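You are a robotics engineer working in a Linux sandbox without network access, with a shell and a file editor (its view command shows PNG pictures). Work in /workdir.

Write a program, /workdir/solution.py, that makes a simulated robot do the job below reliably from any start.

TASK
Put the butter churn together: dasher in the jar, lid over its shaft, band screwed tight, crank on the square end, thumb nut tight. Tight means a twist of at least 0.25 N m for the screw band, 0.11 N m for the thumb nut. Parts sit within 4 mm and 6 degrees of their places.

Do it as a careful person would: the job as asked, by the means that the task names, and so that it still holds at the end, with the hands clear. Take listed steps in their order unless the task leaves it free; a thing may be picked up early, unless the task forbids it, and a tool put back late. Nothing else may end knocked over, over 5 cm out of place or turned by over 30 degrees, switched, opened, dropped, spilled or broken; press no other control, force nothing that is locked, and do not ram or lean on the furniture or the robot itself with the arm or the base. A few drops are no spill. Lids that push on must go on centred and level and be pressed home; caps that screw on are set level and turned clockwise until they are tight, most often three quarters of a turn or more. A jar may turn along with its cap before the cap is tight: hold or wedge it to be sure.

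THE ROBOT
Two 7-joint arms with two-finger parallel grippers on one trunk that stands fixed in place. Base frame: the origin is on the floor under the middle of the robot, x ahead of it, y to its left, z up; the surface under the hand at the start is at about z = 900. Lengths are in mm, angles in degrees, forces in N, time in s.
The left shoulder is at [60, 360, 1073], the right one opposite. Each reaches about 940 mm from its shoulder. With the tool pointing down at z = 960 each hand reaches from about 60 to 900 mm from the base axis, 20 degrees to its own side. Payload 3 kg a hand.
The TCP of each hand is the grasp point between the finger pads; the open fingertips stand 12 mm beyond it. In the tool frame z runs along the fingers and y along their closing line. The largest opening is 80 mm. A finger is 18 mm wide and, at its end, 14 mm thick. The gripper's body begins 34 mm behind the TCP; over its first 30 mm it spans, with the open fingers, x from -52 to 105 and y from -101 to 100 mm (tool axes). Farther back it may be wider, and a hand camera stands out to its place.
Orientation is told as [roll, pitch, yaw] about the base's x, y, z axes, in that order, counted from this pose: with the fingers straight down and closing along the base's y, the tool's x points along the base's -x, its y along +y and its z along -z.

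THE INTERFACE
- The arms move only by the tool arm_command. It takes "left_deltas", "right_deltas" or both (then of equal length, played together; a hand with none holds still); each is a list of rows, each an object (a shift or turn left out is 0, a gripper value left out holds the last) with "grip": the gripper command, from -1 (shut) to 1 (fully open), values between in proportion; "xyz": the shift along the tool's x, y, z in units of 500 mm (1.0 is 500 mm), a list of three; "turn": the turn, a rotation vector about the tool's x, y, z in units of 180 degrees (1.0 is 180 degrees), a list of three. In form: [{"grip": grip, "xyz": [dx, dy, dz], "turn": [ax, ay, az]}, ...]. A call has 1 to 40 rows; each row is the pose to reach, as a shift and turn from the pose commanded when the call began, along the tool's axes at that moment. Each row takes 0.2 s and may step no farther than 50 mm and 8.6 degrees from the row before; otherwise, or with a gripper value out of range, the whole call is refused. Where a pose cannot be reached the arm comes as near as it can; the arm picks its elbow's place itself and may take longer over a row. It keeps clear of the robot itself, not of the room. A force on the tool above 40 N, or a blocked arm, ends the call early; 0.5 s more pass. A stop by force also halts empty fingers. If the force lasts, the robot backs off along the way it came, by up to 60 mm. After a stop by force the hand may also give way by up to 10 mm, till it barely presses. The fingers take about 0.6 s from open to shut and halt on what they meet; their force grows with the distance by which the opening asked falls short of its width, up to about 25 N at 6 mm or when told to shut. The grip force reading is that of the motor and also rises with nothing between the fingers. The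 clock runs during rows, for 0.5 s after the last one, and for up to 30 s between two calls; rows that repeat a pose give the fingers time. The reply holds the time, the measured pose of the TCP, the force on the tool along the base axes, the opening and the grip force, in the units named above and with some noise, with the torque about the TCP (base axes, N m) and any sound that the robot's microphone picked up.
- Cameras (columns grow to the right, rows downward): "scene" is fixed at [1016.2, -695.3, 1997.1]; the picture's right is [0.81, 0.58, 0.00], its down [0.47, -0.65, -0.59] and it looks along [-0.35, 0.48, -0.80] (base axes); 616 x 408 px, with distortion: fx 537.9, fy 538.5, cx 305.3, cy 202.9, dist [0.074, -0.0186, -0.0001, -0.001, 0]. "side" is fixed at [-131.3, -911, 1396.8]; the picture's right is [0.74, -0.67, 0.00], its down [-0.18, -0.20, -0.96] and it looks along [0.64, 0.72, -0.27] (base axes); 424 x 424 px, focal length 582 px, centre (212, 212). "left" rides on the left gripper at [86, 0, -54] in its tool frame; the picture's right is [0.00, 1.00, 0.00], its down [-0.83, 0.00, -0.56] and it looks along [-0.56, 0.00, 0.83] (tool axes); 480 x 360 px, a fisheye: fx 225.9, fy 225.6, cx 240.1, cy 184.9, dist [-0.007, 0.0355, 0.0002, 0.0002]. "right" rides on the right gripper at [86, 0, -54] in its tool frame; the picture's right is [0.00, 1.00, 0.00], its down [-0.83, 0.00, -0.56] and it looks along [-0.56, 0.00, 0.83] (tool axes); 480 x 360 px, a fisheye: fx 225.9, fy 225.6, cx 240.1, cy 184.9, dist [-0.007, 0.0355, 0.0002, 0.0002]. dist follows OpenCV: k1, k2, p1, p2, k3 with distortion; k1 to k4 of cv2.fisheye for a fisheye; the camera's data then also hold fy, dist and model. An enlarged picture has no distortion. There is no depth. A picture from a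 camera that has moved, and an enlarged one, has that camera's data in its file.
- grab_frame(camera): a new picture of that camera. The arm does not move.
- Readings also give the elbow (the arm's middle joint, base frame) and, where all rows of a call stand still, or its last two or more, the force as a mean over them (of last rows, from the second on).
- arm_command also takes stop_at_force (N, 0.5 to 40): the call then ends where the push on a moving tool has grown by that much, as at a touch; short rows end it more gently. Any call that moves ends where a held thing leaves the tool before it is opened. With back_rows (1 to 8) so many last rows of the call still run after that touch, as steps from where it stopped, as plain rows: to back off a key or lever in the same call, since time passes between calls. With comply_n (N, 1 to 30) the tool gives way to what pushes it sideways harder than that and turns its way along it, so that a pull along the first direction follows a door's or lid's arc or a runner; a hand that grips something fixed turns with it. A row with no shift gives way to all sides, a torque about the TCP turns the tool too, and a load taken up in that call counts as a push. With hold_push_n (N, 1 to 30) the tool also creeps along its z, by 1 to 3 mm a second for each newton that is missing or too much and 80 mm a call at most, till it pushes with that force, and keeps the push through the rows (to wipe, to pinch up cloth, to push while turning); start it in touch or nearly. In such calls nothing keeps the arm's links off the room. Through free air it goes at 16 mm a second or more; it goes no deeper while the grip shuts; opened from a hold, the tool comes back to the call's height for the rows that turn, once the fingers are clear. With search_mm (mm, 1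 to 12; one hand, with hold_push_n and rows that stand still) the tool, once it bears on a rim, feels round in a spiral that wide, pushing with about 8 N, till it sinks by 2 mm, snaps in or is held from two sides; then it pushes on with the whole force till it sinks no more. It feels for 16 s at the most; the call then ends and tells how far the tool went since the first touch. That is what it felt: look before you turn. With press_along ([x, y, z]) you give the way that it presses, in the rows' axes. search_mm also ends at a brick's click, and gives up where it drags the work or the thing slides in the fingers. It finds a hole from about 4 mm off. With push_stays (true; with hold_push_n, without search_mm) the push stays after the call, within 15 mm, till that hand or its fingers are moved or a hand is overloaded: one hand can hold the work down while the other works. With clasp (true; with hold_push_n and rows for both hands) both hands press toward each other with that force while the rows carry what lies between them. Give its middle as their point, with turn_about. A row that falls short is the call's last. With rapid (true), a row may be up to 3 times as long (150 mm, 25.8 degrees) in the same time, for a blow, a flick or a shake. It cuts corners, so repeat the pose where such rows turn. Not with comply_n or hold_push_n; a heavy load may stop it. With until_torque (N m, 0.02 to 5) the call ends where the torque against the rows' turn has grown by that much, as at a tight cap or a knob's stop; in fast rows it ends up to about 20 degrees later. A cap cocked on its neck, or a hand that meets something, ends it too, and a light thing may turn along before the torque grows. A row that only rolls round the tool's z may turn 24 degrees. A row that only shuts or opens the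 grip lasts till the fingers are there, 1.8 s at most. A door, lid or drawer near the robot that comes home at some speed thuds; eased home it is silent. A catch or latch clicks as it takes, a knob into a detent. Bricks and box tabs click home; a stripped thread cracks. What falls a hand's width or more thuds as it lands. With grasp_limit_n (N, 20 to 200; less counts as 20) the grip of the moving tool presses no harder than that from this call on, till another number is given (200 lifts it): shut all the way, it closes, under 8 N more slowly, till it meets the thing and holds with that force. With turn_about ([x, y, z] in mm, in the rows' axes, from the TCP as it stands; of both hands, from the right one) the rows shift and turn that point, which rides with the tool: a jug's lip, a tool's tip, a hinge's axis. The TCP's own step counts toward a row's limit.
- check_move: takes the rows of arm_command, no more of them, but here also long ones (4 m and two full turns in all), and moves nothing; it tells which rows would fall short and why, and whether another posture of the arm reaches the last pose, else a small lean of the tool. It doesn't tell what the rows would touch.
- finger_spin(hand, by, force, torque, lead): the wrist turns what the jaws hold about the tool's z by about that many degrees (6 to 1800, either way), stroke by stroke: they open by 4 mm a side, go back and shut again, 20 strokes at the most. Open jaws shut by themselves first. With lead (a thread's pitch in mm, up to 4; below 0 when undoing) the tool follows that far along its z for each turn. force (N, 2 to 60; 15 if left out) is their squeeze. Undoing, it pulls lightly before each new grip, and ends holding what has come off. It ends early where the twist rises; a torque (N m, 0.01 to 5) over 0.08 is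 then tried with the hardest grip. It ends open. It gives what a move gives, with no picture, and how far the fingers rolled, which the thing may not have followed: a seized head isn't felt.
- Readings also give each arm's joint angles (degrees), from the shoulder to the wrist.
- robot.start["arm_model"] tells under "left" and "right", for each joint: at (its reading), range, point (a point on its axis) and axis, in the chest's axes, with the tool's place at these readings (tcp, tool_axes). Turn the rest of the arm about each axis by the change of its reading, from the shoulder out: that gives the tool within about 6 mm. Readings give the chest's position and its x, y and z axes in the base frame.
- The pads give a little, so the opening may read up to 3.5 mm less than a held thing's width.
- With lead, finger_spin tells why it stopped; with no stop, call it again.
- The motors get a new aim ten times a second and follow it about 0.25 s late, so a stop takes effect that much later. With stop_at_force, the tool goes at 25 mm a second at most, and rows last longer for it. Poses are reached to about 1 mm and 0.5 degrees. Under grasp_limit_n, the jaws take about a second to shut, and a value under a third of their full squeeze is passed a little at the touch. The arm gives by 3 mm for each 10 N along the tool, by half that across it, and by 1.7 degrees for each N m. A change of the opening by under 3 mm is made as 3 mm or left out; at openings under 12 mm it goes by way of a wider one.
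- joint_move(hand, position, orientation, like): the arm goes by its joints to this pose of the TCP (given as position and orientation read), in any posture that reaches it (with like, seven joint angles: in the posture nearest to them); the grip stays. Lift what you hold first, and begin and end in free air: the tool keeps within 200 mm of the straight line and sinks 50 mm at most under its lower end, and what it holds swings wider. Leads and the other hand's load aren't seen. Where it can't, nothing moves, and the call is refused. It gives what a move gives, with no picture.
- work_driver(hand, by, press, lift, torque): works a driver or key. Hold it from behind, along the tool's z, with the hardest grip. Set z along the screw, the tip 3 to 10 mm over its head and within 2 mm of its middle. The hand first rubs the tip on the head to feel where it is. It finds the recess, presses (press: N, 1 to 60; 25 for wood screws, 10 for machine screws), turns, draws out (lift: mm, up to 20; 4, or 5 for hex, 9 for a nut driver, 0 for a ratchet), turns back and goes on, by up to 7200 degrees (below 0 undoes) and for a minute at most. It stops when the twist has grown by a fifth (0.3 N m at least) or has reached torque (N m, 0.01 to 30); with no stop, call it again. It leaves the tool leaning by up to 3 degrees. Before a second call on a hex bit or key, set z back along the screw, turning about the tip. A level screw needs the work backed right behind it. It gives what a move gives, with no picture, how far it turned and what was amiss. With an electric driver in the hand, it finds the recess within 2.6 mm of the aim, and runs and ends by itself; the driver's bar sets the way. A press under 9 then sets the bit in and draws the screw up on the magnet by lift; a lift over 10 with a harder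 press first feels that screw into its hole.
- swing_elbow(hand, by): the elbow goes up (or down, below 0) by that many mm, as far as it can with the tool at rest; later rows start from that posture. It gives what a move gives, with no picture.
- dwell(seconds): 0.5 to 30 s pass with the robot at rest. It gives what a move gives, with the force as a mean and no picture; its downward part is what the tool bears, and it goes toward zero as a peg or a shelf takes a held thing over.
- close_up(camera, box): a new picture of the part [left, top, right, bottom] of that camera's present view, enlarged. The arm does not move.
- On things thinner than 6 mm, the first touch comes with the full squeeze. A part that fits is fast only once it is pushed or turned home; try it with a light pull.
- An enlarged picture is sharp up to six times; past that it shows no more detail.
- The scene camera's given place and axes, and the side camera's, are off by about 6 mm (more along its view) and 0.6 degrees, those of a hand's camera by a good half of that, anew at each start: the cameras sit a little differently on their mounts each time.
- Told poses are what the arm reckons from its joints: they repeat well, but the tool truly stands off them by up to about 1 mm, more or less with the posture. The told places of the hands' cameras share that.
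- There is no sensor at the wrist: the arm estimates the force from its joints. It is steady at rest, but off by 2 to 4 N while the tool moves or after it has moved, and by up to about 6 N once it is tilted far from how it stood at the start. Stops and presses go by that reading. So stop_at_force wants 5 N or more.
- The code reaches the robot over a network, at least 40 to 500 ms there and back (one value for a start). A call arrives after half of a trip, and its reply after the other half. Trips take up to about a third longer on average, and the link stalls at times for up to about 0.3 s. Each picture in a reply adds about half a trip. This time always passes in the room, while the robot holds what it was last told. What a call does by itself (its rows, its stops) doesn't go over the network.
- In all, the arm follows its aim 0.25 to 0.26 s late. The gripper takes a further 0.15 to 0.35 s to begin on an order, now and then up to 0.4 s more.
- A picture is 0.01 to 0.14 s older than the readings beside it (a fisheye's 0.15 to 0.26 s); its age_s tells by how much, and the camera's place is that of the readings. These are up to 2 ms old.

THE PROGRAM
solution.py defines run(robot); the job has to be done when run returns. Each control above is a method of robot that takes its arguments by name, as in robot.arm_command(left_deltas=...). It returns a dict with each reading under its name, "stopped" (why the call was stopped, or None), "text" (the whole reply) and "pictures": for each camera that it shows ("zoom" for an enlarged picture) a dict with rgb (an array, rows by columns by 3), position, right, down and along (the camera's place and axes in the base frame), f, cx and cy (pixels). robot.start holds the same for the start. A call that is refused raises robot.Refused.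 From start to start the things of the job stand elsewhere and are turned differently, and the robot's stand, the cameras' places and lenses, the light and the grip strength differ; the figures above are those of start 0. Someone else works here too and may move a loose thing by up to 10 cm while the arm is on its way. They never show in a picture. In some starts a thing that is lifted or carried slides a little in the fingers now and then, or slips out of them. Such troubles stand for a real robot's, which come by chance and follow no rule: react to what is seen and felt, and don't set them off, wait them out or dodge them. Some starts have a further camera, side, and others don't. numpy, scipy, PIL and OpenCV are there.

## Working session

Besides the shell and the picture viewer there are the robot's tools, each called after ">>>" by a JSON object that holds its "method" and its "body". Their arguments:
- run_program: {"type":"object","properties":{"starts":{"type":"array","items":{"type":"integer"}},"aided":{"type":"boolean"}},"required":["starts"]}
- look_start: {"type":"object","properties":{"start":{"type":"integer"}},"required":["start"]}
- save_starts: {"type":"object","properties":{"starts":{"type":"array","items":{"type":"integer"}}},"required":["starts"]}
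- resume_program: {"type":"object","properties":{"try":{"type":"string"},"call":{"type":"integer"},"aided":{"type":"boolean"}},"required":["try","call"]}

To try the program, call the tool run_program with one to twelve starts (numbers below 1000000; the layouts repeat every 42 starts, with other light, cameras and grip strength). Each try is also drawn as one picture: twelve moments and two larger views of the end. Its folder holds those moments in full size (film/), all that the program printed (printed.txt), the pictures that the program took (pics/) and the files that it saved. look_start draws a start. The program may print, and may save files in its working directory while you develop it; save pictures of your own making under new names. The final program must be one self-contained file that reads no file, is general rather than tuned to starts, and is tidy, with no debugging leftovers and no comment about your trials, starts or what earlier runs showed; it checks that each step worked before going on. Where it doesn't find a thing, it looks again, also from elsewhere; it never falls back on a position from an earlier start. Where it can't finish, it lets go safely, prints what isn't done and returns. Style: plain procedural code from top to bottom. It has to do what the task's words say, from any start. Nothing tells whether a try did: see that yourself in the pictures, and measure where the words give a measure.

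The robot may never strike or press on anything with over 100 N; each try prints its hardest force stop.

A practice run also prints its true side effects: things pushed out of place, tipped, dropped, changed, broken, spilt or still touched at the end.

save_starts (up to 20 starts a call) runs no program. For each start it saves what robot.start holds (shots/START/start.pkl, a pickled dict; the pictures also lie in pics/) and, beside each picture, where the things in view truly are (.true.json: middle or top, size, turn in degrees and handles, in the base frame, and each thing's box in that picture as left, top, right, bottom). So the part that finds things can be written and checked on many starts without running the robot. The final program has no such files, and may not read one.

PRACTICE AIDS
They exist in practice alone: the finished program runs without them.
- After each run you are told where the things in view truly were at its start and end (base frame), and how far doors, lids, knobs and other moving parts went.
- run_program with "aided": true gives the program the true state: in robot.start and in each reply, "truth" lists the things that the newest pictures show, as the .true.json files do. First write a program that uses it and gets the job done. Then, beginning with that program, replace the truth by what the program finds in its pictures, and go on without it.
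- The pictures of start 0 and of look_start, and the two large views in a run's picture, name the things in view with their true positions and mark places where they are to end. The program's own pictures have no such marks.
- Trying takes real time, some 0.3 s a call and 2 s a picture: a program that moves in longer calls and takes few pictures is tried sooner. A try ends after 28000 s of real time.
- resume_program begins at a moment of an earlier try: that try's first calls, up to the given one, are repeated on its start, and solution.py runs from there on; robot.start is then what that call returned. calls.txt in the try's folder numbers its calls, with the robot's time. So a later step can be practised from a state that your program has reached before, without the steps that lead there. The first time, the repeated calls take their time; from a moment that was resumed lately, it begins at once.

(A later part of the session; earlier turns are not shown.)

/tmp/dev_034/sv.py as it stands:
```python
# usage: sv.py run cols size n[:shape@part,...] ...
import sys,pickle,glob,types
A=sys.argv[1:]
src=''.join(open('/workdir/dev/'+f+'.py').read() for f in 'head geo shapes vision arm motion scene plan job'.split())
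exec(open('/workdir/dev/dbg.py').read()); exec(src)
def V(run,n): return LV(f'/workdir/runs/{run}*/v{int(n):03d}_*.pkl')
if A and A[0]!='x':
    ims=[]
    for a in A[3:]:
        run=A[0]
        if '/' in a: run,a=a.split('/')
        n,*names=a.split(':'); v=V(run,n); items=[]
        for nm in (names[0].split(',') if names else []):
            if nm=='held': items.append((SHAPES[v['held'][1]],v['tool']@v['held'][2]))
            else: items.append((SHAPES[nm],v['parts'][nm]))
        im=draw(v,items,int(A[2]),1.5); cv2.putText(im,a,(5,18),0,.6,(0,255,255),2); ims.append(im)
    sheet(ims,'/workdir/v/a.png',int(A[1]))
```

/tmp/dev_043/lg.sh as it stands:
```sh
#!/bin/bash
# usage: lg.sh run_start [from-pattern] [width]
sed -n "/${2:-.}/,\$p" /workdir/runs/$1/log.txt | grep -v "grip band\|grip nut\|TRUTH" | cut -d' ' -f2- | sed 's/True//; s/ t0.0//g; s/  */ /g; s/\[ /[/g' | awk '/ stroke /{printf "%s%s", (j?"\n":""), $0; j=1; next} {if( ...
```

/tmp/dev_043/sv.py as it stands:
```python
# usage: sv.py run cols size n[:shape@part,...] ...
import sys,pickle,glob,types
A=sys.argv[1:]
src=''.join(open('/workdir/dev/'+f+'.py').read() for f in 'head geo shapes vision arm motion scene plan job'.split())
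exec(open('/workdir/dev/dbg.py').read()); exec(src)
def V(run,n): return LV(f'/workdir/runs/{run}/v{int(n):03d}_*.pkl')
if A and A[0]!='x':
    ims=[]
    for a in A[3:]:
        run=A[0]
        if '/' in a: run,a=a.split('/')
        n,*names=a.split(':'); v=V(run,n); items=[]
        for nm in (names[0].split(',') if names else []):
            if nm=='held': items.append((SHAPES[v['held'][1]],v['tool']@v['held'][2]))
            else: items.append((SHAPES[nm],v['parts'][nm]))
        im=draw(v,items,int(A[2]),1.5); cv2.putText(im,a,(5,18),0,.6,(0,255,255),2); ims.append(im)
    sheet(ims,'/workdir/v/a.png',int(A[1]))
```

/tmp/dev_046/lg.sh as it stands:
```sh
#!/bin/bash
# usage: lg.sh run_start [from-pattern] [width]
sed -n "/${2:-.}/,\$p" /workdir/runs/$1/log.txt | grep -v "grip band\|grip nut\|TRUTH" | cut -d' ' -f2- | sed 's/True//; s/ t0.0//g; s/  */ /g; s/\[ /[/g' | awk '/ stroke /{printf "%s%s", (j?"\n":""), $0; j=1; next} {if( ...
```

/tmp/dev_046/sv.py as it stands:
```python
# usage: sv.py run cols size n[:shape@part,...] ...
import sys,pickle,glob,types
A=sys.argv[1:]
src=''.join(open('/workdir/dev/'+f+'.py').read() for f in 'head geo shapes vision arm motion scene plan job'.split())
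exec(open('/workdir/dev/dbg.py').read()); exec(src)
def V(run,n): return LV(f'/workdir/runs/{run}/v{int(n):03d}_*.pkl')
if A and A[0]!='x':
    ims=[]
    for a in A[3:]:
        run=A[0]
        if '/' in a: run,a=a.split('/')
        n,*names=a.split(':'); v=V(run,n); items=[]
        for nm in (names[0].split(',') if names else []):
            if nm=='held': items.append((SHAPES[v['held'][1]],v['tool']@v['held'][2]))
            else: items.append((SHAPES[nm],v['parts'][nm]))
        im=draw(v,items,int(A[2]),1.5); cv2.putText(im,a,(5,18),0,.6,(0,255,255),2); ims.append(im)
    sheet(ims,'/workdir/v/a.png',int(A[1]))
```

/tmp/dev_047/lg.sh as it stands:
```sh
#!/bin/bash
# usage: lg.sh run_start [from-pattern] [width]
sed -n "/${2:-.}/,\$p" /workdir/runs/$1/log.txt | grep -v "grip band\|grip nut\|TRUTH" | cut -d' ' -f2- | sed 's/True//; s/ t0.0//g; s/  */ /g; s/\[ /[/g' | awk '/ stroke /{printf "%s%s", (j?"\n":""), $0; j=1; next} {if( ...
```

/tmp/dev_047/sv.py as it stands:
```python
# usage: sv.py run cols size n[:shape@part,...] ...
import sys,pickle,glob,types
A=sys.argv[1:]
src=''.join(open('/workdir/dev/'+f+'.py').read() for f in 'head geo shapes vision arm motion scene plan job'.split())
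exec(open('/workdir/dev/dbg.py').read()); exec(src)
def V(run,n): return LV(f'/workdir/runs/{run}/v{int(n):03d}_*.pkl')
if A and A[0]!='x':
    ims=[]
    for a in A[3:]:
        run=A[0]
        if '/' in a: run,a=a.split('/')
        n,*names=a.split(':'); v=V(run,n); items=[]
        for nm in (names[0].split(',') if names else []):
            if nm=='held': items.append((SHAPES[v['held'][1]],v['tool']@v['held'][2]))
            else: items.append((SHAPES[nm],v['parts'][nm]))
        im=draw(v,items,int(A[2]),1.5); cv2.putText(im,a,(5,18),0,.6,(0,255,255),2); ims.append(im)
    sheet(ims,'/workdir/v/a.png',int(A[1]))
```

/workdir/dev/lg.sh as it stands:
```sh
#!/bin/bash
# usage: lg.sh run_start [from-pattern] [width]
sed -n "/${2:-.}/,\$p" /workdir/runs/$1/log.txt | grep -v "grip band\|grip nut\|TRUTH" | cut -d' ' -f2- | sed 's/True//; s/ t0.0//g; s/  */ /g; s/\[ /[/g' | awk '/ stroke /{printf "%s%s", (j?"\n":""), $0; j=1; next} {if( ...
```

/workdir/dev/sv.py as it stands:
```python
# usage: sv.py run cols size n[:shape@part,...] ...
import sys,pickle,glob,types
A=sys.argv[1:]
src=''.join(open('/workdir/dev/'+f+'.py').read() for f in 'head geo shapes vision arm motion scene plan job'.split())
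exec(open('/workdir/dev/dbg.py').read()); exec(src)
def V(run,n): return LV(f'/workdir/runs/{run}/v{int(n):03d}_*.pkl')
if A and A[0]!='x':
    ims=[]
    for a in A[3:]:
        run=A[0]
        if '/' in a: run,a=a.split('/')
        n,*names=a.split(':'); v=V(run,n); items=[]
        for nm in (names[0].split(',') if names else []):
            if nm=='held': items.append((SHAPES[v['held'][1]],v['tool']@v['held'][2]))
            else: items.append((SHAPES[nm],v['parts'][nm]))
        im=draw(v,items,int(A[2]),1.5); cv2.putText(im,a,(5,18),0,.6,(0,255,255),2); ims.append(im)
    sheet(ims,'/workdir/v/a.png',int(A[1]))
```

>>> {"method": "run_program", "body": {"starts": [54,44,47,60,67,70,45,46,49,42,43,48], "aided": true}}

```text
start 54: the program ran to its end; ended at 1040 s after 579 calls; force stops 0; side effects: none; picture: runs/049_start54/film.png
truly, at the start (base frame, mm): churn jar middle [761.0, 63.0, 975.0], turned -3.0 degrees; wooden dasher middle [827.0, 176.0, 999.0], turned -155.0 degrees; churn lid middle [742.0, 276.0, 916.0], turned 126.0 degrees; crank middle [757.0, -97.0, 921.0], turned 14.0 degrees; screw band middle [652.0, -133.0, 908.0], turned 176.0 degrees; thumb nut middle [725.0, -168.0, 907.0], turned -49.0 degrees
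truly, at the end (base frame, mm): churn jar middle [753.0, 71.0, 975.0], turned -120.0 degrees; wooden dasher middle [753.0, 70.0, 1006.0], turned -13.0 degrees; churn lid middle [753.0, 71.0, 1061.0], turned 13.0 degrees; crank middle [752.0, 43.0, 1101.0], turned -92.0 degrees; screw band middle [753.0, 71.0, 1046.0], turned -36.0 degrees; thumb nut middle [753.0, 70.0, 1101.0], turned 177.0 degrees
truly, parts that move: top drawer slides from 0 (shut) to 465 (open) mm: 0 at the start, 0 to 0 on the way, 0 at the end; second drawer slides from 0 (shut) to 465 (open) mm: 0 at the start, 0 to 0 on the way, 0 at the end
Setback: the left hand did not get there (out of reach).
495 c277 v83 TRUTH jar[754, 71, 975]y-119t0 dasher[754, 71, 1006]y76t0 lid[753, 71, 1061]y13t0 band[754, 71, 1046]y-36t0 crank[782, 64, 1098]y-14t7 nut[725, -169, 907]y-52t0
1039 c579 v150 TRUTH jar[753, 71, 975]y-120t0 dasher[753, 70, 1006]y-13t0 lid[753, 71, 1061]y13t0 band[753, 71, 1046]y-36t0 crank[752, 43, 1101]y-92t0 nut[753, 70, 1101]y177t0
The churn is put together; the band and the nut are tight.

start 44: the program ran to its end; ended at 1037 s after 595 calls; force stops 0; side effects: none; picture: runs/049_start44/film.png
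truly, at the start (base frame, mm): churn jar middle [755.0, 26.0, 975.0], turned -86.0 degrees; wooden dasher middle [769.0, 181.0, 999.0], turned 115.0 degrees; churn lid middle [773.0, 282.0, 916.0], turned 91.0 degrees; crank middle [701.0, -130.0, 921.0], turned 80.0 degrees; screw band middle [796.0, -121.0, 908.0], turned -30.0 degrees; thumb nut middle [907.0, -127.0, 907.0], turned 124.0 degrees
truly, at the end (base frame, mm): churn jar middle [748.0, 28.0, 975.0], turned 174.0 degrees; wooden dasher middle [748.0, 29.0, 1006.0], turned -179.0 degrees; churn lid middle [748.0, 27.0, 1061.0], turned -11.0 degrees; crank middle [747.0, -1.0, 1101.0], turned -94.0 degrees; screw band middle [748.0, 28.0, 1046.0], turned -128.0 degrees; thumb nut middle [748.0, 26.0, 1102.0], turned 174.0 degrees
truly, parts that move: top drawer slides from 0 (shut) to 465 (open) mm: 0 at the start, 0 to 0 on the way, 0 at the end; second drawer slides from 0 (shut) to 465 (open) mm: 0 at the start, 0 to 0 on the way, 0 at the end
Setback: the band is not where it was.
165 c97 v42 TRUTH jar[755, 26, 975]y-86t0 dasher[755, 25, 1006]y110t0 lid[755, 25, 1061]y90t0 band[842, -146, 908]y-31t0 crank[701, -130, 921]y80t0 nut[907, -127, 907]y124t0
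1036 c595 v162 TRUTH jar[748, 28, 975]y174t0 dasher[748, 29, 1006]y-179t2 lid[748, 27, 1061]y-11t0 band[748, 28, 1046]y-128t0 crank[747, -1, 1101]y-94t2 nut[748, 26, 1102]y174t2
The churn is put together; the band and the nut are tight.

start 47: the program ran to its end; ended at 1292 s after 742 calls; force stops 0; side effects: none; picture: runs/049_start47/film.png
truly, at the start (base frame, mm): churn jar middle [762.0, -71.0, 975.0], turned 131.0 degrees; wooden dasher middle [686.0, 194.0, 999.0], turned 30.0 degrees; churn lid middle [725.0, 82.0, 916.0], turned 102.0 degrees; crank middle [788.0, -281.0, 921.0], turned -90.0 degrees; screw band middle [697.0, -225.0, 908.0], turned 164.0 degrees; thumb nut middle [709.0, -351.0, 907.0], turned 32.0 degrees
truly, at the end (base frame, mm): churn jar middle [769.0, -76.0, 975.0], turned -15.0 degrees; wooden dasher middle [768.0, -75.0, 1006.0], turned -129.0 degrees; churn lid middle [769.0, -76.0, 1061.0], turned -51.0 degrees; crank middle [788.0, -281.0, 921.0], turned -90.0 degrees; screw band middle [769.0, -76.0, 1046.0], turned -88.0 degrees; thumb nut middle [709.0, -351.0, 907.0], turned 32.0 degrees
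truly, parts that move: top drawer slides from 0 (shut) to 465 (open) mm: 0 at the start, 0 to 0 on the way, 0 at the end; second drawer slides from 0 (shut) to 465 (open) mm: 0 at the start, 0 to 0 on the way, 0 at the end
Setback: the crank was not found.
432 c238 v82 TRUTH jar[769, -76, 975]y-15t0 dasher[768, -75, 1006]y-129t0 lid[769, -76, 1061]y-51t0 band[769, -76, 1046]y-88t0 crank[788, -281, 921]y-90t0 nut[709, -351, 907]y32t0
Setback: the crank does not sit right.
558 c310 v112 TRUTH jar[769, -76, 975]y-15t0 dasher[768, -75, 1006]y-129t0 lid[769, -76, 1061]y-51t0 band[769, -76, 1046]y-88t0 crank[788, -281, 921]y-90t0 nut[709, -351, 907]y32t0
Setback: the crank does not sit right.
682 c382 v142 TRUTH jar[769, -76, 975]y-15t0 dasher[768, -75, 1006]y-129t0 lid[769, -76, 1061]y-51t0 band[769, -76, 1046]y-88t0 crank[788, -281, 921]y-90t0 nut[709, -351, 907]y32t0
Setback: the crank does not sit right.
802 c454 v172 TRUTH jar[769, -76, 975]y-15t0 dasher[768, -75, 1006]y-129t0 lid[769, -76, 1061]y-51t0 band[769, -76, 1046]y-88t0 crank[788, -281, 921]y-90t0 nut[709, -351, 907]y32t0
Setback: the crank does not sit right.
921 c526 v202 TRUTH jar[769, -76, 975]y-15t0 dasher[768, -75, 1006]y-129t0 lid[769, -76, 1061]y-51t0 band[769, -76, 1046]y-88t0 crank[788, -281, 921]y-90t0 nut[709, -351, 907]y32t0
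Setback: the crank does not sit right.
1050 c598 v232 TRUTH jar[769, -76, 975]y-15t0 dasher[768, -75, 1006]y-129t0 lid[769, -76, 1061]y-51t0 band[769, -76, 1046]y-88t0 crank[788, -281, 921]y-90t0 nut[709, -351, 907]y32t0
Setback: the crank does not sit right.
1172 c670 v262 TRUTH jar[769, -76, 975]y-15t0 dasher[768, -75, 1006]y-129t0 lid[769, -76, 1061]y-51t0 band[769, -76, 1046]y-88t0 crank[788, -281, 921]y-90t0 nut[709, -351, 907]y32t0
Setback: the crank does not sit right.
1291 c742 v292 TRUTH jar[769, -76, 975]y-15t0 dasher[768, -75, 1006]y-129t0 lid[769, -76, 1061]y-51t0 band[769, -76, 1046]y-88t0 crank[788, -281, 921]y-90t0 nut[709, -351, 907]y32t0
Not done: the crank is not fitted.
Not done: the nut is not fitted.
Not done: the nut is not tight.

start 60: the program ran to its end; ended at 924 s after 533 calls; force stops 0; side effects: none; picture: runs/049_start60/film.png
truly, at the start (base frame, mm): churn jar middle [752.0, 45.0, 975.0], turned -178.0 degrees; wooden dasher middle [809.0, 200.0, 999.0], turned -115.0 degrees; churn lid middle [705.0, 208.0, 916.0], turned -40.0 degrees; crank middle [896.0, -177.0, 921.0], turned 71.0 degrees; screw band middle [809.0, -241.0, 908.0], turned 40.0 degrees; thumb nut middle [810.0, -335.0, 907.0], turned 62.0 degrees
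truly, at the end (base frame, mm): churn jar middle [744.0, 51.0, 975.0], turned 73.0 degrees; wooden dasher middle [744.0, 51.0, 1006.0], turned -1.0 degrees; churn lid middle [743.0, 51.0, 1061.0], turned 144.0 degrees; crank middle [743.0, 24.0, 1101.0], turned -94.0 degrees; screw band middle [744.0, 51.0, 1046.0], turned -169.0 degrees; thumb nut middle [744.0, 51.0, 1101.0], turned 176.0 degrees
truly, parts that move: top drawer slides from 0 (shut) to 465 (open) mm: 0 at the start, 0 to 0 on the way, 0 at the end; second drawer slides from 0 (shut) to 465 (open) mm: 0 at the start, 0 to 0 on the way, 0 at the end; left pantry cupboard door turns from 0 (shut) to 108 (open) degrees: 0 at the start, 0 to 0 on the way, 0 at the end
Setback: the band is not where it was.
158 c96 v42 TRUTH jar[752, 45, 975]y-178t0 dasher[752, 44, 1006]y-125t0 lid[752, 44, 1061]y-105t0 band[821, -168, 908]y46t0 crank[896, -177, 921]y71t0 nut[810, -335, 907]y62t0
923 c533 v154 TRUTH jar[744, 51, 975]y73t0 dasher[744, 51, 1006]y-1t0 lid[743, 51, 1061]y144t0 band[744, 51, 1046]y-169t0 crank[743, 24, 1101]y-94t0 nut[744, 51, 1101]y176t0
The churn is put together; the band and the nut are tight.

start 67: the program ran to its end; ended at 797 s after 458 calls; force stops 0; side effects: none; picture: runs/049_start67/film.png
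truly, at the start (base frame, mm): churn jar middle [710.0, 81.0, 975.0], turned -42.0 degrees; wooden dasher middle [793.0, 309.0, 999.0], turned -110.0 degrees; churn lid middle [830.0, 168.0, 916.0], turned 180.0 degrees; crank middle [889.0, 13.0, 921.0], turned -110.0 degrees; screw band middle [752.0, -49.0, 908.0], turned 21.0 degrees; thumb nut middle [820.0, -130.0, 907.0], turned 76.0 degrees
truly, at the end (base frame, mm): churn jar middle [712.0, 98.0, 975.0], turned 173.0 degrees; wooden dasher middle [712.0, 99.0, 1006.0], turned -18.0 degrees; churn lid middle [713.0, 98.0, 1061.0], turned 33.0 degrees; crank middle [702.0, 73.0, 1101.0], turned -112.0 degrees; screw band middle [712.0, 98.0, 1046.0], turned 124.0 degrees; thumb nut middle [712.0, 99.0, 1101.0], turned 164.0 degrees
truly, parts that move: top drawer slides from 0 (shut) to 465 (open) mm: 0 at the start, 0 to 0 on the way, 0 at the end; second drawer slides from 0 (shut) to 465 (open) mm: 0 at the start, 0 to 0 on the way, 0 at the end
796 c458 v127 TRUTH jar[712, 98, 975]y173t0 dasher[712, 99, 1006]y-18t0 lid[713, 98, 1061]y33t0 band[712, 98, 1046]y124t0 crank[702, 73, 1101]y-112t0 nut[712, 99, 1101]y164t0
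The churn is put together; the band and the nut are tight.

start 70: the program ran to its end; ended at 816 s after 463 calls; force stops 0; side effects: none; picture: runs/049_start70/film.png
truly, at the start (base frame, mm): churn jar middle [663.0, -98.0, 975.0], turned -90.0 degrees; wooden dasher middle [574.0, 4.0, 999.0], turned 0.0 degrees; churn lid middle [679.0, 82.0, 916.0], turned -123.0 degrees; crank middle [757.0, -193.0, 921.0], turned 174.0 degrees; screw band middle [619.0, -290.0, 908.0], turned -25.0 degrees; thumb nut middle [537.0, -138.0, 907.0], turned 111.0 degrees; mesh strainer middle [820.0, -391.0, 1018.0], turned -38.0 degrees; mixing bowl middle [861.0, -424.0, 974.0], turned -90.0 degrees; salt shaker middle [816.0, -544.0, 935.0], turned -90.0 degrees; measuring cup middle [870.0, 90.0, 926.0], turned -15.0 degrees
truly, at the end (base frame, mm): churn jar middle [675.0, -99.0, 975.0], turned -132.0 degrees; wooden dasher middle [674.0, -98.0, 1006.0], turned -71.0 degrees; churn lid middle [675.0, -99.0, 1061.0], turned -169.0 degrees; crank middle [666.0, -73.0, 1101.0], turned 107.0 degrees; screw band middle [675.0, -99.0, 1046.0], turned -161.0 degrees; thumb nut middle [674.0, -98.0, 1101.0], turned -73.0 degrees
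truly, parts that move: top drawer slides from 0 (shut) to 465 (open) mm: 0 at the start, 0 to 0 on the way, 0 at the end; second drawer slides from 0 (shut) to 465 (open) mm: 0 at the start, 0 to 0 on the way, 0 at the end; third drawer slides from 0 (shut) to 465 (open) mm: 0 at the start, 0 to 0 on the way, 0 at the end; left pantry cupboard door turns from 0 (shut) to 108 (open) degrees: 0 at the start, 0 to 0 on the way, 0 at the end
816 c463 v126 TRUTH jar[675, -99, 975]y-132t0 dasher[674, -98, 1006]y-71t0 lid[675, -99, 1061]y-169t0 band[675, -99, 1046]y-161t0 crank[666, -73, 1101]y107t0 nut[674, -98, 1101]y-73t0
The churn is put together; the band and the nut are tight.

start 45: the program ran to its end; ended at 1079 s after 554 calls; force stops 0; side effects: none; picture: runs/049_start45/film.png
truly, at the start (base frame, mm): churn jar middle [508.0, 197.0, 975.0], turned -30.0 degrees; wooden dasher middle [586.0, 72.0, 999.0], turned -49.0 degrees; churn lid middle [667.0, -127.0, 916.0], turned 69.0 degrees; crank middle [590.0, -37.0, 921.0], turned 38.0 degrees; screw band middle [541.0, -216.0, 908.0], turned -53.0 degrees; thumb nut middle [667.0, -13.0, 907.0], turned 59.0 degrees; mesh strainer middle [770.0, -341.0, 1018.0], turned -38.0 degrees; sponge middle [800.0, 310.0, 916.0]; mixing bowl middle [811.0, -374.0, 974.0], turned -90.0 degrees; measuring cup middle [820.0, 140.0, 926.0], turned -15.0 degrees; salt shaker middle [766.0, -494.0, 935.0], turned -90.0 degrees; speckled bowl middle [1027.0, -183.0, 1127.0], turned -90.0 degrees; dish soap middle [1000.0, 340.0, 1012.0], turned -10.0 degrees
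truly, at the end (base frame, mm): churn jar middle [510.0, 209.0, 975.0], turned -150.0 degrees; wooden dasher middle [511.0, 208.0, 1006.0], turned -17.0 degrees; churn lid middle [511.0, 208.0, 1061.0], turned -62.0 degrees; crank middle [501.0, 183.0, 1101.0], turned -111.0 degrees; screw band middle [510.0, 209.0, 1046.0], turned 98.0 degrees; thumb nut middle [511.0, 208.0, 1101.0], turned 23.0 degrees
truly, parts that move: top drawer slides from 0 (shut) to 465 (open) mm: 0 at the start, 0 to 0 on the way, 0 at the end; second drawer slides from 0 (shut) to 465 (open) mm: 0 at the start, 0 to 0 on the way, 0 at the end
Setback: the right hand did not get there (stopped in row 4 (right hand): the held thing left the tool; the commanded pose is now the measured one).
127 c74 v33 TRUTH jar[508, 197, 975]y-30t0 dasher[508, 198, 1006]y-50t0 lid[668, -140, 916]y54t0 band[541, -216, 908]y-53t0 crank[590, -37, 921]y38t0 nut[667, -13, 907]y59t0
Setback: the dasher is not where it was.
463 c242 v88 TRUTH jar[509, 208, 975]y-148t0 dasher[511, 209, 1006]y178t2 lid[509, 207, 1061]y-60t0 band[509, 208, 1046]y100t0 crank[589, -35, 921]y43t0 nut[667, -13, 907]y59t0
Setback: the nut is not where it was.
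602 c315 v119 TRUTH jar[509, 208, 975]y-148t0 dasher[510, 207, 1006]y167t1 lid[509, 207, 1061]y-60t0 band[509, 208, 1046]y100t0 crank[515, 236, 1098]y77t7 nut[732, -85, 907]y-12t0
1078 c554 v184 TRUTH jar[510, 209, 975]y-150t0 dasher[511, 208, 1006]y-17t0 lid[511, 208, 1061]y-62t0 band[510, 209, 1046]y98t0 crank[501, 183, 1101]y-111t0 nut[511, 208, 1101]y23t0
The churn is put together; the band and the nut are tight.

start 46: the program ran to its end; ended at 867 s after 447 calls; force stops 0; side effects: none; picture: runs/049_start46/film.png
truly, at the start (base frame, mm): churn jar middle [733.0, -99.0, 975.0], turned 131.0 degrees; wooden dasher middle [651.0, 134.0, 999.0], turned -163.0 degrees; churn lid middle [652.0, 39.0, 916.0], turned -64.0 degrees; crank middle [793.0, 66.0, 921.0], turned 71.0 degrees; screw band middle [611.0, -108.0, 908.0], turned 90.0 degrees; thumb nut middle [658.0, -260.0, 907.0], turned 61.0 degrees; mesh strainer middle [870.0, -391.0, 1018.0], turned -38.0 degrees; mixing bowl middle [911.0, -424.0, 974.0], turned -90.0 degrees
truly, at the end (base frame, mm): churn jar middle [734.0, -107.0, 975.0], turned -32.0 degrees; wooden dasher middle [735.0, -107.0, 1006.0], turned 110.0 degrees; churn lid middle [734.0, -107.0, 1061.0], turned 121.0 degrees; crank middle [726.0, -81.0, 1101.0], turned 108.0 degrees; screw band middle [734.0, -107.0, 1046.0], turned -177.0 degrees; thumb nut middle [735.0, -107.0, 1101.0], turned -27.0 degrees
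truly, parts that move: top drawer slides from 0 (shut) to 465 (open) mm: 0 at the start, 0 to 0 on the way, 0 at the end; second drawer slides from 0 (shut) to 465 (open) mm: 0 at the start, 0 to 0 on the way, 0 at the end; third drawer slides from 0 (shut) to 465 (open) mm: 0 at the start, 0 to 0 on the way, 0 at the end
866 c447 v127 TRUTH jar[734, -107, 975]y-32t0 dasher[735, -107, 1006]y110t0 lid[734, -107, 1061]y121t0 band[734, -107, 1046]y-177t0 crank[726, -81, 1101]y108t0 nut[735, -107, 1101]y-27t0
The churn is put together; the band and the nut are tight.

start 49: the program ran to its end; ended at 881 s after 411 calls; force stops 0; side effects: none; picture: runs/049_start49/film.png
truly, at the start (base frame, mm): churn jar middle [611.0, 155.0, 975.0], turned 11.0 degrees; wooden dasher middle [587.0, 48.0, 999.0], turned -39.0 degrees; churn lid middle [603.0, 294.0, 916.0], turned 31.0 degrees; crank middle [546.0, -66.0, 921.0], turned -145.0 degrees; screw band middle [561.0, -187.0, 908.0], turned -125.0 degrees; thumb nut middle [682.0, 45.0, 907.0], turned 30.0 degrees; mesh strainer middle [770.0, -241.0, 1018.0], turned -38.0 degrees; mixing bowl middle [811.0, -274.0, 974.0], turned -90.0 degrees; speckled bowl middle [1027.0, -83.0, 1127.0], turned -90.0 degrees; canister lid middle [1027.0, -83.0, 1085.0], turned -18.0 degrees; salt shaker middle [766.0, -394.0, 935.0], turned -90.0 degrees; spoon middle [810.0, 120.0, 909.0], turned 10.0 degrees; stoneware canister middle [1027.0, -83.0, 1000.0], turned -22.0 degrees
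truly, at the end (base frame, mm): churn jar middle [611.0, 158.0, 975.0], turned -43.0 degrees; wooden dasher middle [611.0, 158.0, 1006.0], turned 162.0 degrees; churn lid middle [611.0, 158.0, 1061.0], turned -20.0 degrees; crank middle [602.0, 133.0, 1101.0], turned -110.0 degrees; screw band middle [611.0, 158.0, 1046.0], turned 74.0 degrees; thumb nut middle [611.0, 158.0, 1101.0], turned 160.0 degrees
truly, parts that move: slow cooker dial turns from 0 (shut) to 180 (open) degrees: 0 at the start, 0 to 0 on the way, 0 at the end; top drawer slides from 0 (shut) to 465 (open) mm: 0 at the start, 0 to 0 on the way, 0 at the end; second drawer slides from 0 (shut) to 465 (open) mm: 0 at the start, 0 to 0 on the way, 0 at the end; left pantry cupboard door turns from 0 (shut) to 108 (open) degrees: 0 at the start, 0 to 0 on the way, 0 at the end
880 c411 v120 TRUTH jar[611, 158, 975]y-43t0 dasher[611, 158, 1006]y162t0 lid[611, 158, 1061]y-20t0 band[611, 158, 1046]y74t0 crank[602, 133, 1101]y-110t0 nut[611, 158, 1101]y160t0
The churn is put together; the band and the nut are tight.

start 42: the program ran to its end; ended at 782 s after 410 calls; force stops 0; side effects: none; picture: runs/049_start42/film.png
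truly, at the start (base frame, mm): churn jar middle [662.0, -11.0, 975.0], turned -11.0 degrees; wooden dasher middle [790.0, -9.0, 999.0], turned 105.0 degrees; churn lid middle [673.0, 147.0, 916.0], turned -155.0 degrees; crank middle [711.0, -212.0, 921.0], turned -76.0 degrees; screw band middle [714.0, -316.0, 908.0], turned 101.0 degrees; thumb nut middle [770.0, -102.0, 907.0], turned -138.0 degrees; mesh strainer middle [920.0, -341.0, 1018.0], turned -38.0 degrees; measuring cup middle [970.0, 140.0, 926.0], turned -15.0 degrees; sponge middle [950.0, 310.0, 916.0]
truly, at the end (base frame, mm): churn jar middle [652.0, -22.0, 975.0], turned -46.0 degrees; wooden dasher middle [651.0, -21.0, 1006.0], turned -161.0 degrees; churn lid middle [651.0, -21.0, 1061.0], turned 159.0 degrees; crank middle [643.0, 4.0, 1101.0], turned 108.0 degrees; screw band middle [652.0, -22.0, 1046.0], turned -12.0 degrees; thumb nut middle [651.0, -21.0, 1101.0], turned -118.0 degrees
truly, parts that move: top drawer slides from 0 (shut) to 465 (open) mm: 0 at the start, 0 to 0 on the way, 0 at the end
782 c410 v120 TRUTH jar[652, -22, 975]y-46t0 dasher[651, -21, 1006]y-161t0 lid[651, -21, 1061]y159t0 band[652, -22, 1046]y-12t0 crank[643, 4, 1101]y108t0 nut[651, -21, 1101]y-118t0
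The churn is put together; the band and the nut are tight.

start 43: the program ran to its end; ended at 969 s after 516 calls; force stops 0; side effects: none; picture: runs/049_start43/film.png
truly, at the start (base frame, mm): churn jar middle [688.0, -37.0, 975.0], turned -37.0 degrees; wooden dasher middle [779.0, 82.0, 999.0], turned -76.0 degrees; churn lid middle [689.0, 125.0, 916.0], turned -8.0 degrees; crank middle [809.0, -8.0, 921.0], turned 76.0 degrees; screw band middle [757.0, -218.0, 908.0], turned 145.0 degrees; thumb nut middle [706.0, -318.0, 907.0], turned -170.0 degrees; mesh strainer middle [920.0, -391.0, 1018.0], turned -38.0 degrees
truly, at the end (base frame, mm): churn jar middle [697.0, -46.0, 975.0], turned 165.0 degrees; wooden dasher middle [697.0, -45.0, 1006.0], turned -159.0 degrees; churn lid middle [697.0, -45.0, 1061.0], turned 145.0 degrees; crank middle [688.0, -19.0, 1101.0], turned 108.0 degrees; screw band middle [697.0, -46.0, 1046.0], turned -119.0 degrees; thumb nut middle [697.0, -45.0, 1101.0], turned -162.0 degrees
truly, parts that move: top drawer slides from 0 (shut) to 465 (open) mm: 0 at the start, 0 to 0 on the way, 0 at the end
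Setback: the right hand did not get there (stopped in row 3 (right hand): the held thing left the tool; the commanded pose is now the measured one).
458 c256 v82 TRUTH jar[697, -44, 975]y167t0 dasher[698, -44, 1006]y117t0 lid[697, -44, 1061]y148t0 band[697, -44, 1046]y-117t0 crank[724, -31, 1098]y27t7 nut[706, -318, 907]y-161t0
968 c516 v149 TRUTH jar[697, -46, 975]y165t0 dasher[697, -45, 1006]y-159t0 lid[697, -45, 1061]y145t0 band[697, -46, 1046]y-119t0 crank[688, -19, 1101]y108t0 nut[697, -45, 1101]y-162t0
The churn is put together; the band and the nut are tight.

start 48: the program ran to its end; ended at 797 s after 451 calls; force stops 0; side effects: none; picture: runs/049_start48/film.png
truly, at the start (base frame, mm): churn jar middle [669.0, -40.0, 975.0], turned -1.0 degrees; wooden dasher middle [644.0, 193.0, 999.0], turned -140.0 degrees; churn lid middle [577.0, 89.0, 916.0], turned 116.0 degrees; crank middle [565.0, -7.0, 921.0], turned -73.0 degrees; screw band middle [617.0, -188.0, 908.0], turned 7.0 degrees; thumb nut middle [578.0, -115.0, 907.0], turned -103.0 degrees; mesh strainer middle [820.0, -341.0, 1018.0], turned -38.0 degrees; mixing bowl middle [861.0, -374.0, 974.0], turned -90.0 degrees; salt shaker middle [816.0, -494.0, 935.0], turned -90.0 degrees
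truly, at the end (base frame, mm): churn jar middle [679.0, -44.0, 975.0], turned -159.0 degrees; wooden dasher middle [678.0, -44.0, 1006.0], turned -162.0 degrees; churn lid middle [679.0, -43.0, 1061.0], turned -40.0 degrees; crank middle [670.0, -18.0, 1101.0], turned 106.0 degrees; screw band middle [679.0, -44.0, 1046.0], turned 131.0 degrees; thumb nut middle [678.0, -44.0, 1101.0], turned -74.0 degrees
truly, parts that move: top drawer slides from 0 (shut) to 465 (open) mm: 0 at the start, 0 to 0 on the way, 0 at the end; second drawer slides from 0 (shut) to 465 (open) mm: 0 at the start, 0 to 0 on the way, 0 at the end
797 c451 v128 TRUTH jar[679, -44, 975]y-159t0 dasher[678, -44, 1006]y-162t0 lid[679, -43, 1061]y-40t0 band[679, -44, 1046]y131t0 crank[670, -18, 1101]y106t0 nut[678, -44, 1101]y-74t0
The churn is put together; the band and the nut are tight.
```

```bash
cd /workdir/runs; grep -E "survey|examine|rests" 049_start47/log.txt | head -14 | cut -c1-220; echo; ../dev/lg.sh 049_start54 "PLAN crank" 250 | head -32; echo;  ../dev/lg.sh 049_start45 "PLAN crank" 200 | head -24; echo; ../dev/lg.sh 049_start43 "PLAN crank" 200 | head -32
```

```text
33 c30 v18 survey dasher 686,193 0.58 lid 725,82 0.81 band 697,-225 0.84 crank 789,-307 0.34 nut 710,-351 0.68 jar 763,-71 0.37
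87 c60 v34 survey dasher 686,194 0.63 lid 725,82 0.88 band 698,-226 0.89 crank 790,-303 0.30 nut 710,-351 0.82 jar 763,-70 0.40
87 c60 v34 CHECKPOINT survey_
475 c268 v98 survey crank 1102,-5 0.30 nut 710,-351 0.69 jar 769,-76 0.47
493 c276 v101 examine crank [ 949.59 -225.95  908.  ]
493 c276 v101 rests crank (977.9 -294.1 900.8 y88.6 t0.0) 0.20 (954.3 -273.7 910.9 y87.0 t90.0) 0.20 (988.0 -291.3 910.9 y79.1 t90.0) 0.18 {'name': 'crank', 'centre': [788.0, -281.0, 921.0], 'size': [74.0, 19.0, 42.0], '
508 c284 v104 examine crank [ 945.6 -264.8  908. ]
508 c284 v104 rests crank (976.6 -326.2 901.0 y88.6 t0.0) 0.29 (986.4 -270.8 910.6 y-87.4 t90.0) 0.18 (917.5 -304.4 910.8 y-14.8 t90.0) 0.16 {'name': 'crank', 'centre': [788.0, -281.0, 921.0], 'size': [74.0, 19.0, 42.0],
523 c292 v107 examine crank [ 914.05 -255.57  908.  ]
523 c292 v107 rests crank (902.9 -312.9 900.9 y131.5 t0.0) 0.17 (911.7 -320.0 910.9 y146.4 t90.0) 0.15 (888.7 -247.2 910.8 y-95.6 t90.0) 0.21 {'name': 'crank', 'centre': [788.0, -281.0, 921.0], 'size': [74.0, 19.0, 42.0]
539 c300 v110 examine crank [ 880.94 -229.18  908.  ]
539 c300 v110 rests crank (893.0 -222.9 900.8 y88.6 t0.0) 0.16 (885.8 -226.2 910.8 y89.7 t90.0) 0.18 (873.8 -226.8 911.0 y-127.9 t90.0) 0.06 {'name': 'crank', 'centre': [788.0, -281.0, 921.0], 'size': [74.0, 19.0, 42.0],
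600 c340 v128 survey crank 788,-303 0.28 nut 710,-351 0.69 jar 769,-76 0.47
620 c348 v131 examine crank [ 879.11 -195.11  908.  ]

c226 v70 PLAN crank left 18 [729. -102. 917. -178. -15.] [753. 71. 1096. -201. -15.] [30. 23.]
c229 v71 see crank (730.1 -103.2 900.8 y14.2) 0.91 {-0.5 0.5 0.8 y0 t0}
c231 v72 see crank (730.1 -103.2 900.6 y14.2) 0.93 {-0.5 0.5 0.6 y0 t0}
c233 v73 see crank (730.2 -103.2 900.4 y14.2) 0.88 {-0.5 0.5 0.4 y0 t0}
c234 v73 grip crank 18.80 33.80
c238 v74 held crank [-0.2 0. 0. 0. -0.2 -0.4] [-0.2 0.1 0. 0.1 -0.1 -0.4] 0.85 0.85 {-0.4 0.4 0.6 y-0 t0} {-0.3 0.4 0.6 y-0 t0}
c241 v76 see churn (753.5 71.4 901.8 y5.0) 0.74 {-0.5 0.4 1.8 y124 t0}
c241 v76 see dasher (753.4 70.8 907.8 y-107.4) 0.81 {-0.6 -0.2 0.6 y178 t1}
c243 v77 held crank [0.2 -0. 0. -0.1 -0.1 -1.9] [0.5 0. 0.1 -0. -2.2 -3.4] 0.52 0.88 {-0.1 0.4 0.9 y2 t2} {0.1 -0.5 -0.1 y0 t2}
c244 v78 see dasher (753.4 70.8 907.8 y-107.6) 0.80 {-0.6 -0.2 0.6 y177 t1}
c245 v78 lower -0.10 [-1.1 -0.4 -0.4] 18.50
c250 v80 seated crank (754.6 70.4 1080.4 y-13.9 t0.8) 0.82 over -0.0 {-1.0 0.2 3.4 y0 t7}
c253 v80 CHECKPOINT run_errand_crank
c253 v80 PLAN nut left 6 [725. -167. 917. -30. 30.] [755. 72. 1117. -93. 30.] [29. 23.]
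c256 v81 see nut (724.9 -167.9 900.2 y-5.0) 0.89 {-0.1 0.1 0.2 y44 t0}
c258 v82 see nut (724.6 -167.7 900.6 y-5.0) 0.77 {-0.4 0.3 0.6 y44 t0}
c260 v83 see nut (724.5 -167.7 900.7 y-5.0) 0.66 {-0.5 0.3 0.7 y44 t0}
c264 v83 REACH left hand out of reach, approached as far as the arm can: row 3 (row 3: the arm is stretched; short by 10.0 mm and 0.0 degrees) [2.9, 60.0, 52.1, 29.6, -16.2, 86.9, -64.5] [-15.3, -37.5, -5.1, 130.7, -4.4, 87.1, -64.0]
c264 v83 SETBACK the left hand did not get there (out of reach) 
c269 v83 lower 3.80 [-1.9 -0.6 1. ] 18.80
c270 v83 lower 3.40 [-2.4 -0.9 1.1] 18.80
c307 v99 survey nut 726,-169 0.71 jar 754,71 0.43
c315 v102 examine nut [726. -169. 907.43]
c315 v102 rests nut (726.0 -168.6 900.4 y0.0) 0.78 (732.0 -168.0 908.1 y-165.0 t59.0) 0.48 (732.0 -163.0 911.1 y42.1 t90.0) 0.40 (726.2 -168.6 916.4 y-180.0 t180.0) 0.58 {'name': 'thumb nut', 'centre': [725.0, -169.0, 907.0], 'size': [21.0, 21.0, 14.
c315 v102 CHECKPOINT recover_nut
c315 v102 PLAN nut right 6 [725. -167. 917. 130. -50.] [752. 72. 1117. 162. -50.] [30. 32.]
c318 v103 see nut (725.1 -168.3 900.5 y0.0) 0.89 {0.1 0.7 0.5 y52 t0}
c320 v104 see nut (725.2 -168.3 900.9 y-0.0) 0.76 {0.2 0.7 0.9 y52 t0}
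c322 v105 see nut (725.3 -168.3 901.0 y-0.0) 0.71 {0.3 0.7 1.0 y52 t0}
c327 v106 held nut [-0.3 -0. 0. 0. -0.2 -0. ] [-2.1 0. 0.7 0. 7.1 -0. ] 0.76 0.63 {-0.4 -0.5 1.3 y51 t0} {0.5 -0.8 1.9 y51 t0}
c330 v108 see churn (753.5 71.0 901.7 y-5.0) 0.63 {-0.5 0.0 1.7 y114 t0}
c330 v108 see dasher (753.7 70.5 908.4 y-107.6) 0.82 {-0.3 -0.5 1.1 y176 t0}

c215 v82 PLAN crank left 2 [567. -54. 917. -134. -15.] [509. 206. 1096. -89. -15.] [30. 45.]
c218 v83 see crank (568.5 -54.2 900.7 y38.5) 0.92 {-0.2 -0.3 0.7 y0 t0}
c220 v84 see crank (568.5 -54.0 900.1 y38.4) 0.84 {-0.2 -0.2 0.1 y0 t0}
c222 v85 see crank (568.5 -53.8 900.3 y38.5) 0.90 {-0.2 0.2 0.3 y1 t0}
c223 v85 grip crank 18.60 33.90
c227 v86 held crank [-0.1 0. 0.1 0. -0.2 1.1] [0.6 0. -0.1 -0.1 -2.3 3.5] 0.52 0.92 {1.6 0.1 1.1 y-3 t2} {0.5 0.3 -0.2 y-0 t2}
c230 v88 see churn (509.1 207.5 899.9 y5.0) 0.68 {0.1 -0.5 -0.1 y153 t0}
c230 v88 see dasher (510.3 204.0 907.9 y-46.9) 0.29 {-0.7 -5.0 0.7 y135 t2}
c230 v88 SETBACK the dasher is not where it was 
c235 v88 lower -0.70 [-1. -1.6 2.1] 18.60
c272 v104 survey crank 569,-53 0.69 nut 667,-14 0.66 jar 509,208 0.46
c280 v107 examine crank [592.16 -32.87 914.3 ]
c280 v107 rests crank (570.1 -52.4 900.4 y43.0) 0.94 (613.3 -21.3 911.5 y-130.4 t90.0) 0.34 (576.2 -59.0 911.2 y38.9 t90.0) 0.36 {'name': 'crank', 'centre': [589.0, -35.0, 921.0], 'size': [74.0, 19.0,
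c280 v107 CHECKPOINT recover_crank
c280 v107 PLAN crank left 2 [570. -52. 916. -127. -0.] [509. 208. 1096. -89. -0.] [30. 44.]
c283 v108 see crank (569.6 -53.7 900.9 y43.3) 0.92 {0.4 -0.0 0.9 y0 t0}
c285 v109 see crank (569.6 -53.7 900.7 y43.3) 0.88 {0.4 -0.1 0.7 y0 t0}
c287 v110 see crank (569.2 -54.0 900.2 y43.2) 0.73 {0.1 -0.4 0.2 y0 t0}
c288 v110 grip crank 18.60 34.30
c292 v111 held crank [0. 0.1 0. 0.1 0.3 0.5] [0.9 0. -0.6 0. 0.6 0.5] 0.75 0.66 {0.2 -0.4 0.9 y-0 t0} {0.2 -1.4 0.4 y-0 t0}
c295 v113 see churn (509.2 207.4 901.3 y5.0) 0.62 {0.2 -0.6 1.3 y153 t0}
c295 v113 see dasher (508.2 205.9 908.6 y-5.2) 0.59 {-2.8 -3.1 1.3 y177 t2}
c297 v114 held crank [-0. -0. -0. -0. -0.3 -0.2] [3. -0. -1.8 0. -2.6 3.2] 0.33 0.53 {2.6 -1.3 1.1 y-5 t3} {1.2 -3.5 -1.8 y-2 t3}
c298 v115 see dasher (508.3 205.9 908.8 y-4.5) 0.63 {-2.7 -3.1 1.6 y177 t2}

c200 v66 PLAN crank left relay 43 [814. 21. 933. -180. -15.] [668. 254. 933. -155. -15.] [23. 14.]
c203 v67 see crank (802.4 -34.3 900.7 y76.0) 0.90 {0.0 0.1 0.7 y-0 t0}
c205 v68 see crank (802.4 -34.3 901.1 y75.8) 0.88 {0.1 0.1 1.1 y-0 t0}
c207 v69 see crank (802.3 -34.3 900.9 y75.8) 0.83 {-0.1 0.1 0.9 y-0 t0}
c208 v69 grip crank 16.00 31.80
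c213 v69 lower -0.20 [0.1 0. 1.5] 16.00
c216 v69 CHECKPOINT run_errand_crank
c216 v69 PLAN crank left 3 [680. 199. 917. -88. -15.] [697. -44. 1096. -164. -15.] [30. 28.]
c219 v70 see crank (680.1 200.5 900.6 y102.5) 0.95 {0.2 0.1 0.6 y0 t0}
c221 v71 see crank (680.1 200.4 900.6 y102.5) 0.93 {0.3 -0.0 0.6 y1 t0}
c223 v72 see crank (680.1 200.4 900.5 y102.5) 0.89 {0.2 -0.0 0.5 y1 t0}
c224 v72 grip crank 18.70 32.10
c228 v73 held crank [0. 0.1 -0.1 0.1 -0.2 -0.7] [0.2 -0. -0.1 -0.2 -1.1 -1.6] 0.87 0.70 {-0.0 0.1 -0.0 y1 t0} {0.3 -0.2 -0.4 y-0 t0}
c231 v75 see churn (696.8 -44.5 900.4 y0.0) 0.72 {-0.2 -0.5 0.4 y-167 t0}
c231 v75 see dasher (697.3 -43.7 907.3 y24.8) 0.79 {-0.7 0.3 0.1 y-93 t0}
c233 v76 held crank [0. -0.1 -0. -0. -0.2 -0.8] [1.4 0. -0.9 0.2 -3.4 -2.3] 0.52 0.68 {-0.4 -0.1 1.1 y2 t2} {-0.4 -0.8 -1.2 y0 t2}
c234 v77 see dasher (697.3 -43.7 907.4 y24.6) 0.80 {-0.7 0.3 0.1 y-93 t0}
c235 v77 lower -0.40 [0.3 0.1 2. ] 18.70
c240 v79 seated crank (698.1 -44.1 1080.0 y27.1 t2.1) 0.81 over -0.0 {-1.2 -0.1 2.0 y0 t7}
c241 v79 CHECKPOINT run_errand_crank
c241 v79 PLAN nut right 2 [705. -318. 917. 0. 15.] [697. -44. 1116. -40. 15.] [30. 26.]
c244 v80 see nut (705.9 -317.7 900.4 y5.0) 0.73 {-0.1 0.3 0.4 y175 t0}
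c246 v81 see nut (705.8 -317.6 900.5 y5.0) 0.72 {-0.2 0.4 0.5 y175 t0}
c248 v82 see nut (706.5 -317.5 899.8 y5.0) 0.63 {0.5 0.5 -0.2 y175 t0}
c250 v82 SETBACK the right hand did not get there (stopped in row 3 (right hand): the held thing left the tool; the commanded pose is now the measured one) 
c286 v98 survey nut 706,-318 0.75 jar 698,-44 0.45
c294 v101 examine nut [706. -318. 907.43]
c294 v101 rests nut (705.8 -318.1 900.3 y0.0) 0.73 (711.8 -317.5 907.7 y-168.7 t59.0) 0.42 (696.4 -318.9 910.8 y-176.5 t90.0) 0.40 (706.0 -318.2 915.8 y-180.0 t180.0) 0.53 {'name': 'thumb nut', 'centr
c294 v101 CHECKPOINT recover_nut
c294 v101 PLAN nut right 3 [705. -319. 917. 60. 15.] [698. -45. 1116. 105. 15.] [30. 26.]
c297 v102 see nut (705.1 -318.0 900.2 y0.0) 0.67 {-0.9 0.0 0.2 y161 t0}
c299 v103 see nut (705.4 -318.0 899.9 y0.0) 0.57 {-0.6 -0.0 -0.1 y161 t0}
```

```bash
cd /workdir/dev; python3 sv.py 049_start47 4 420 4 6 8 10 12 14 16 18
```

```text
(no output)
```

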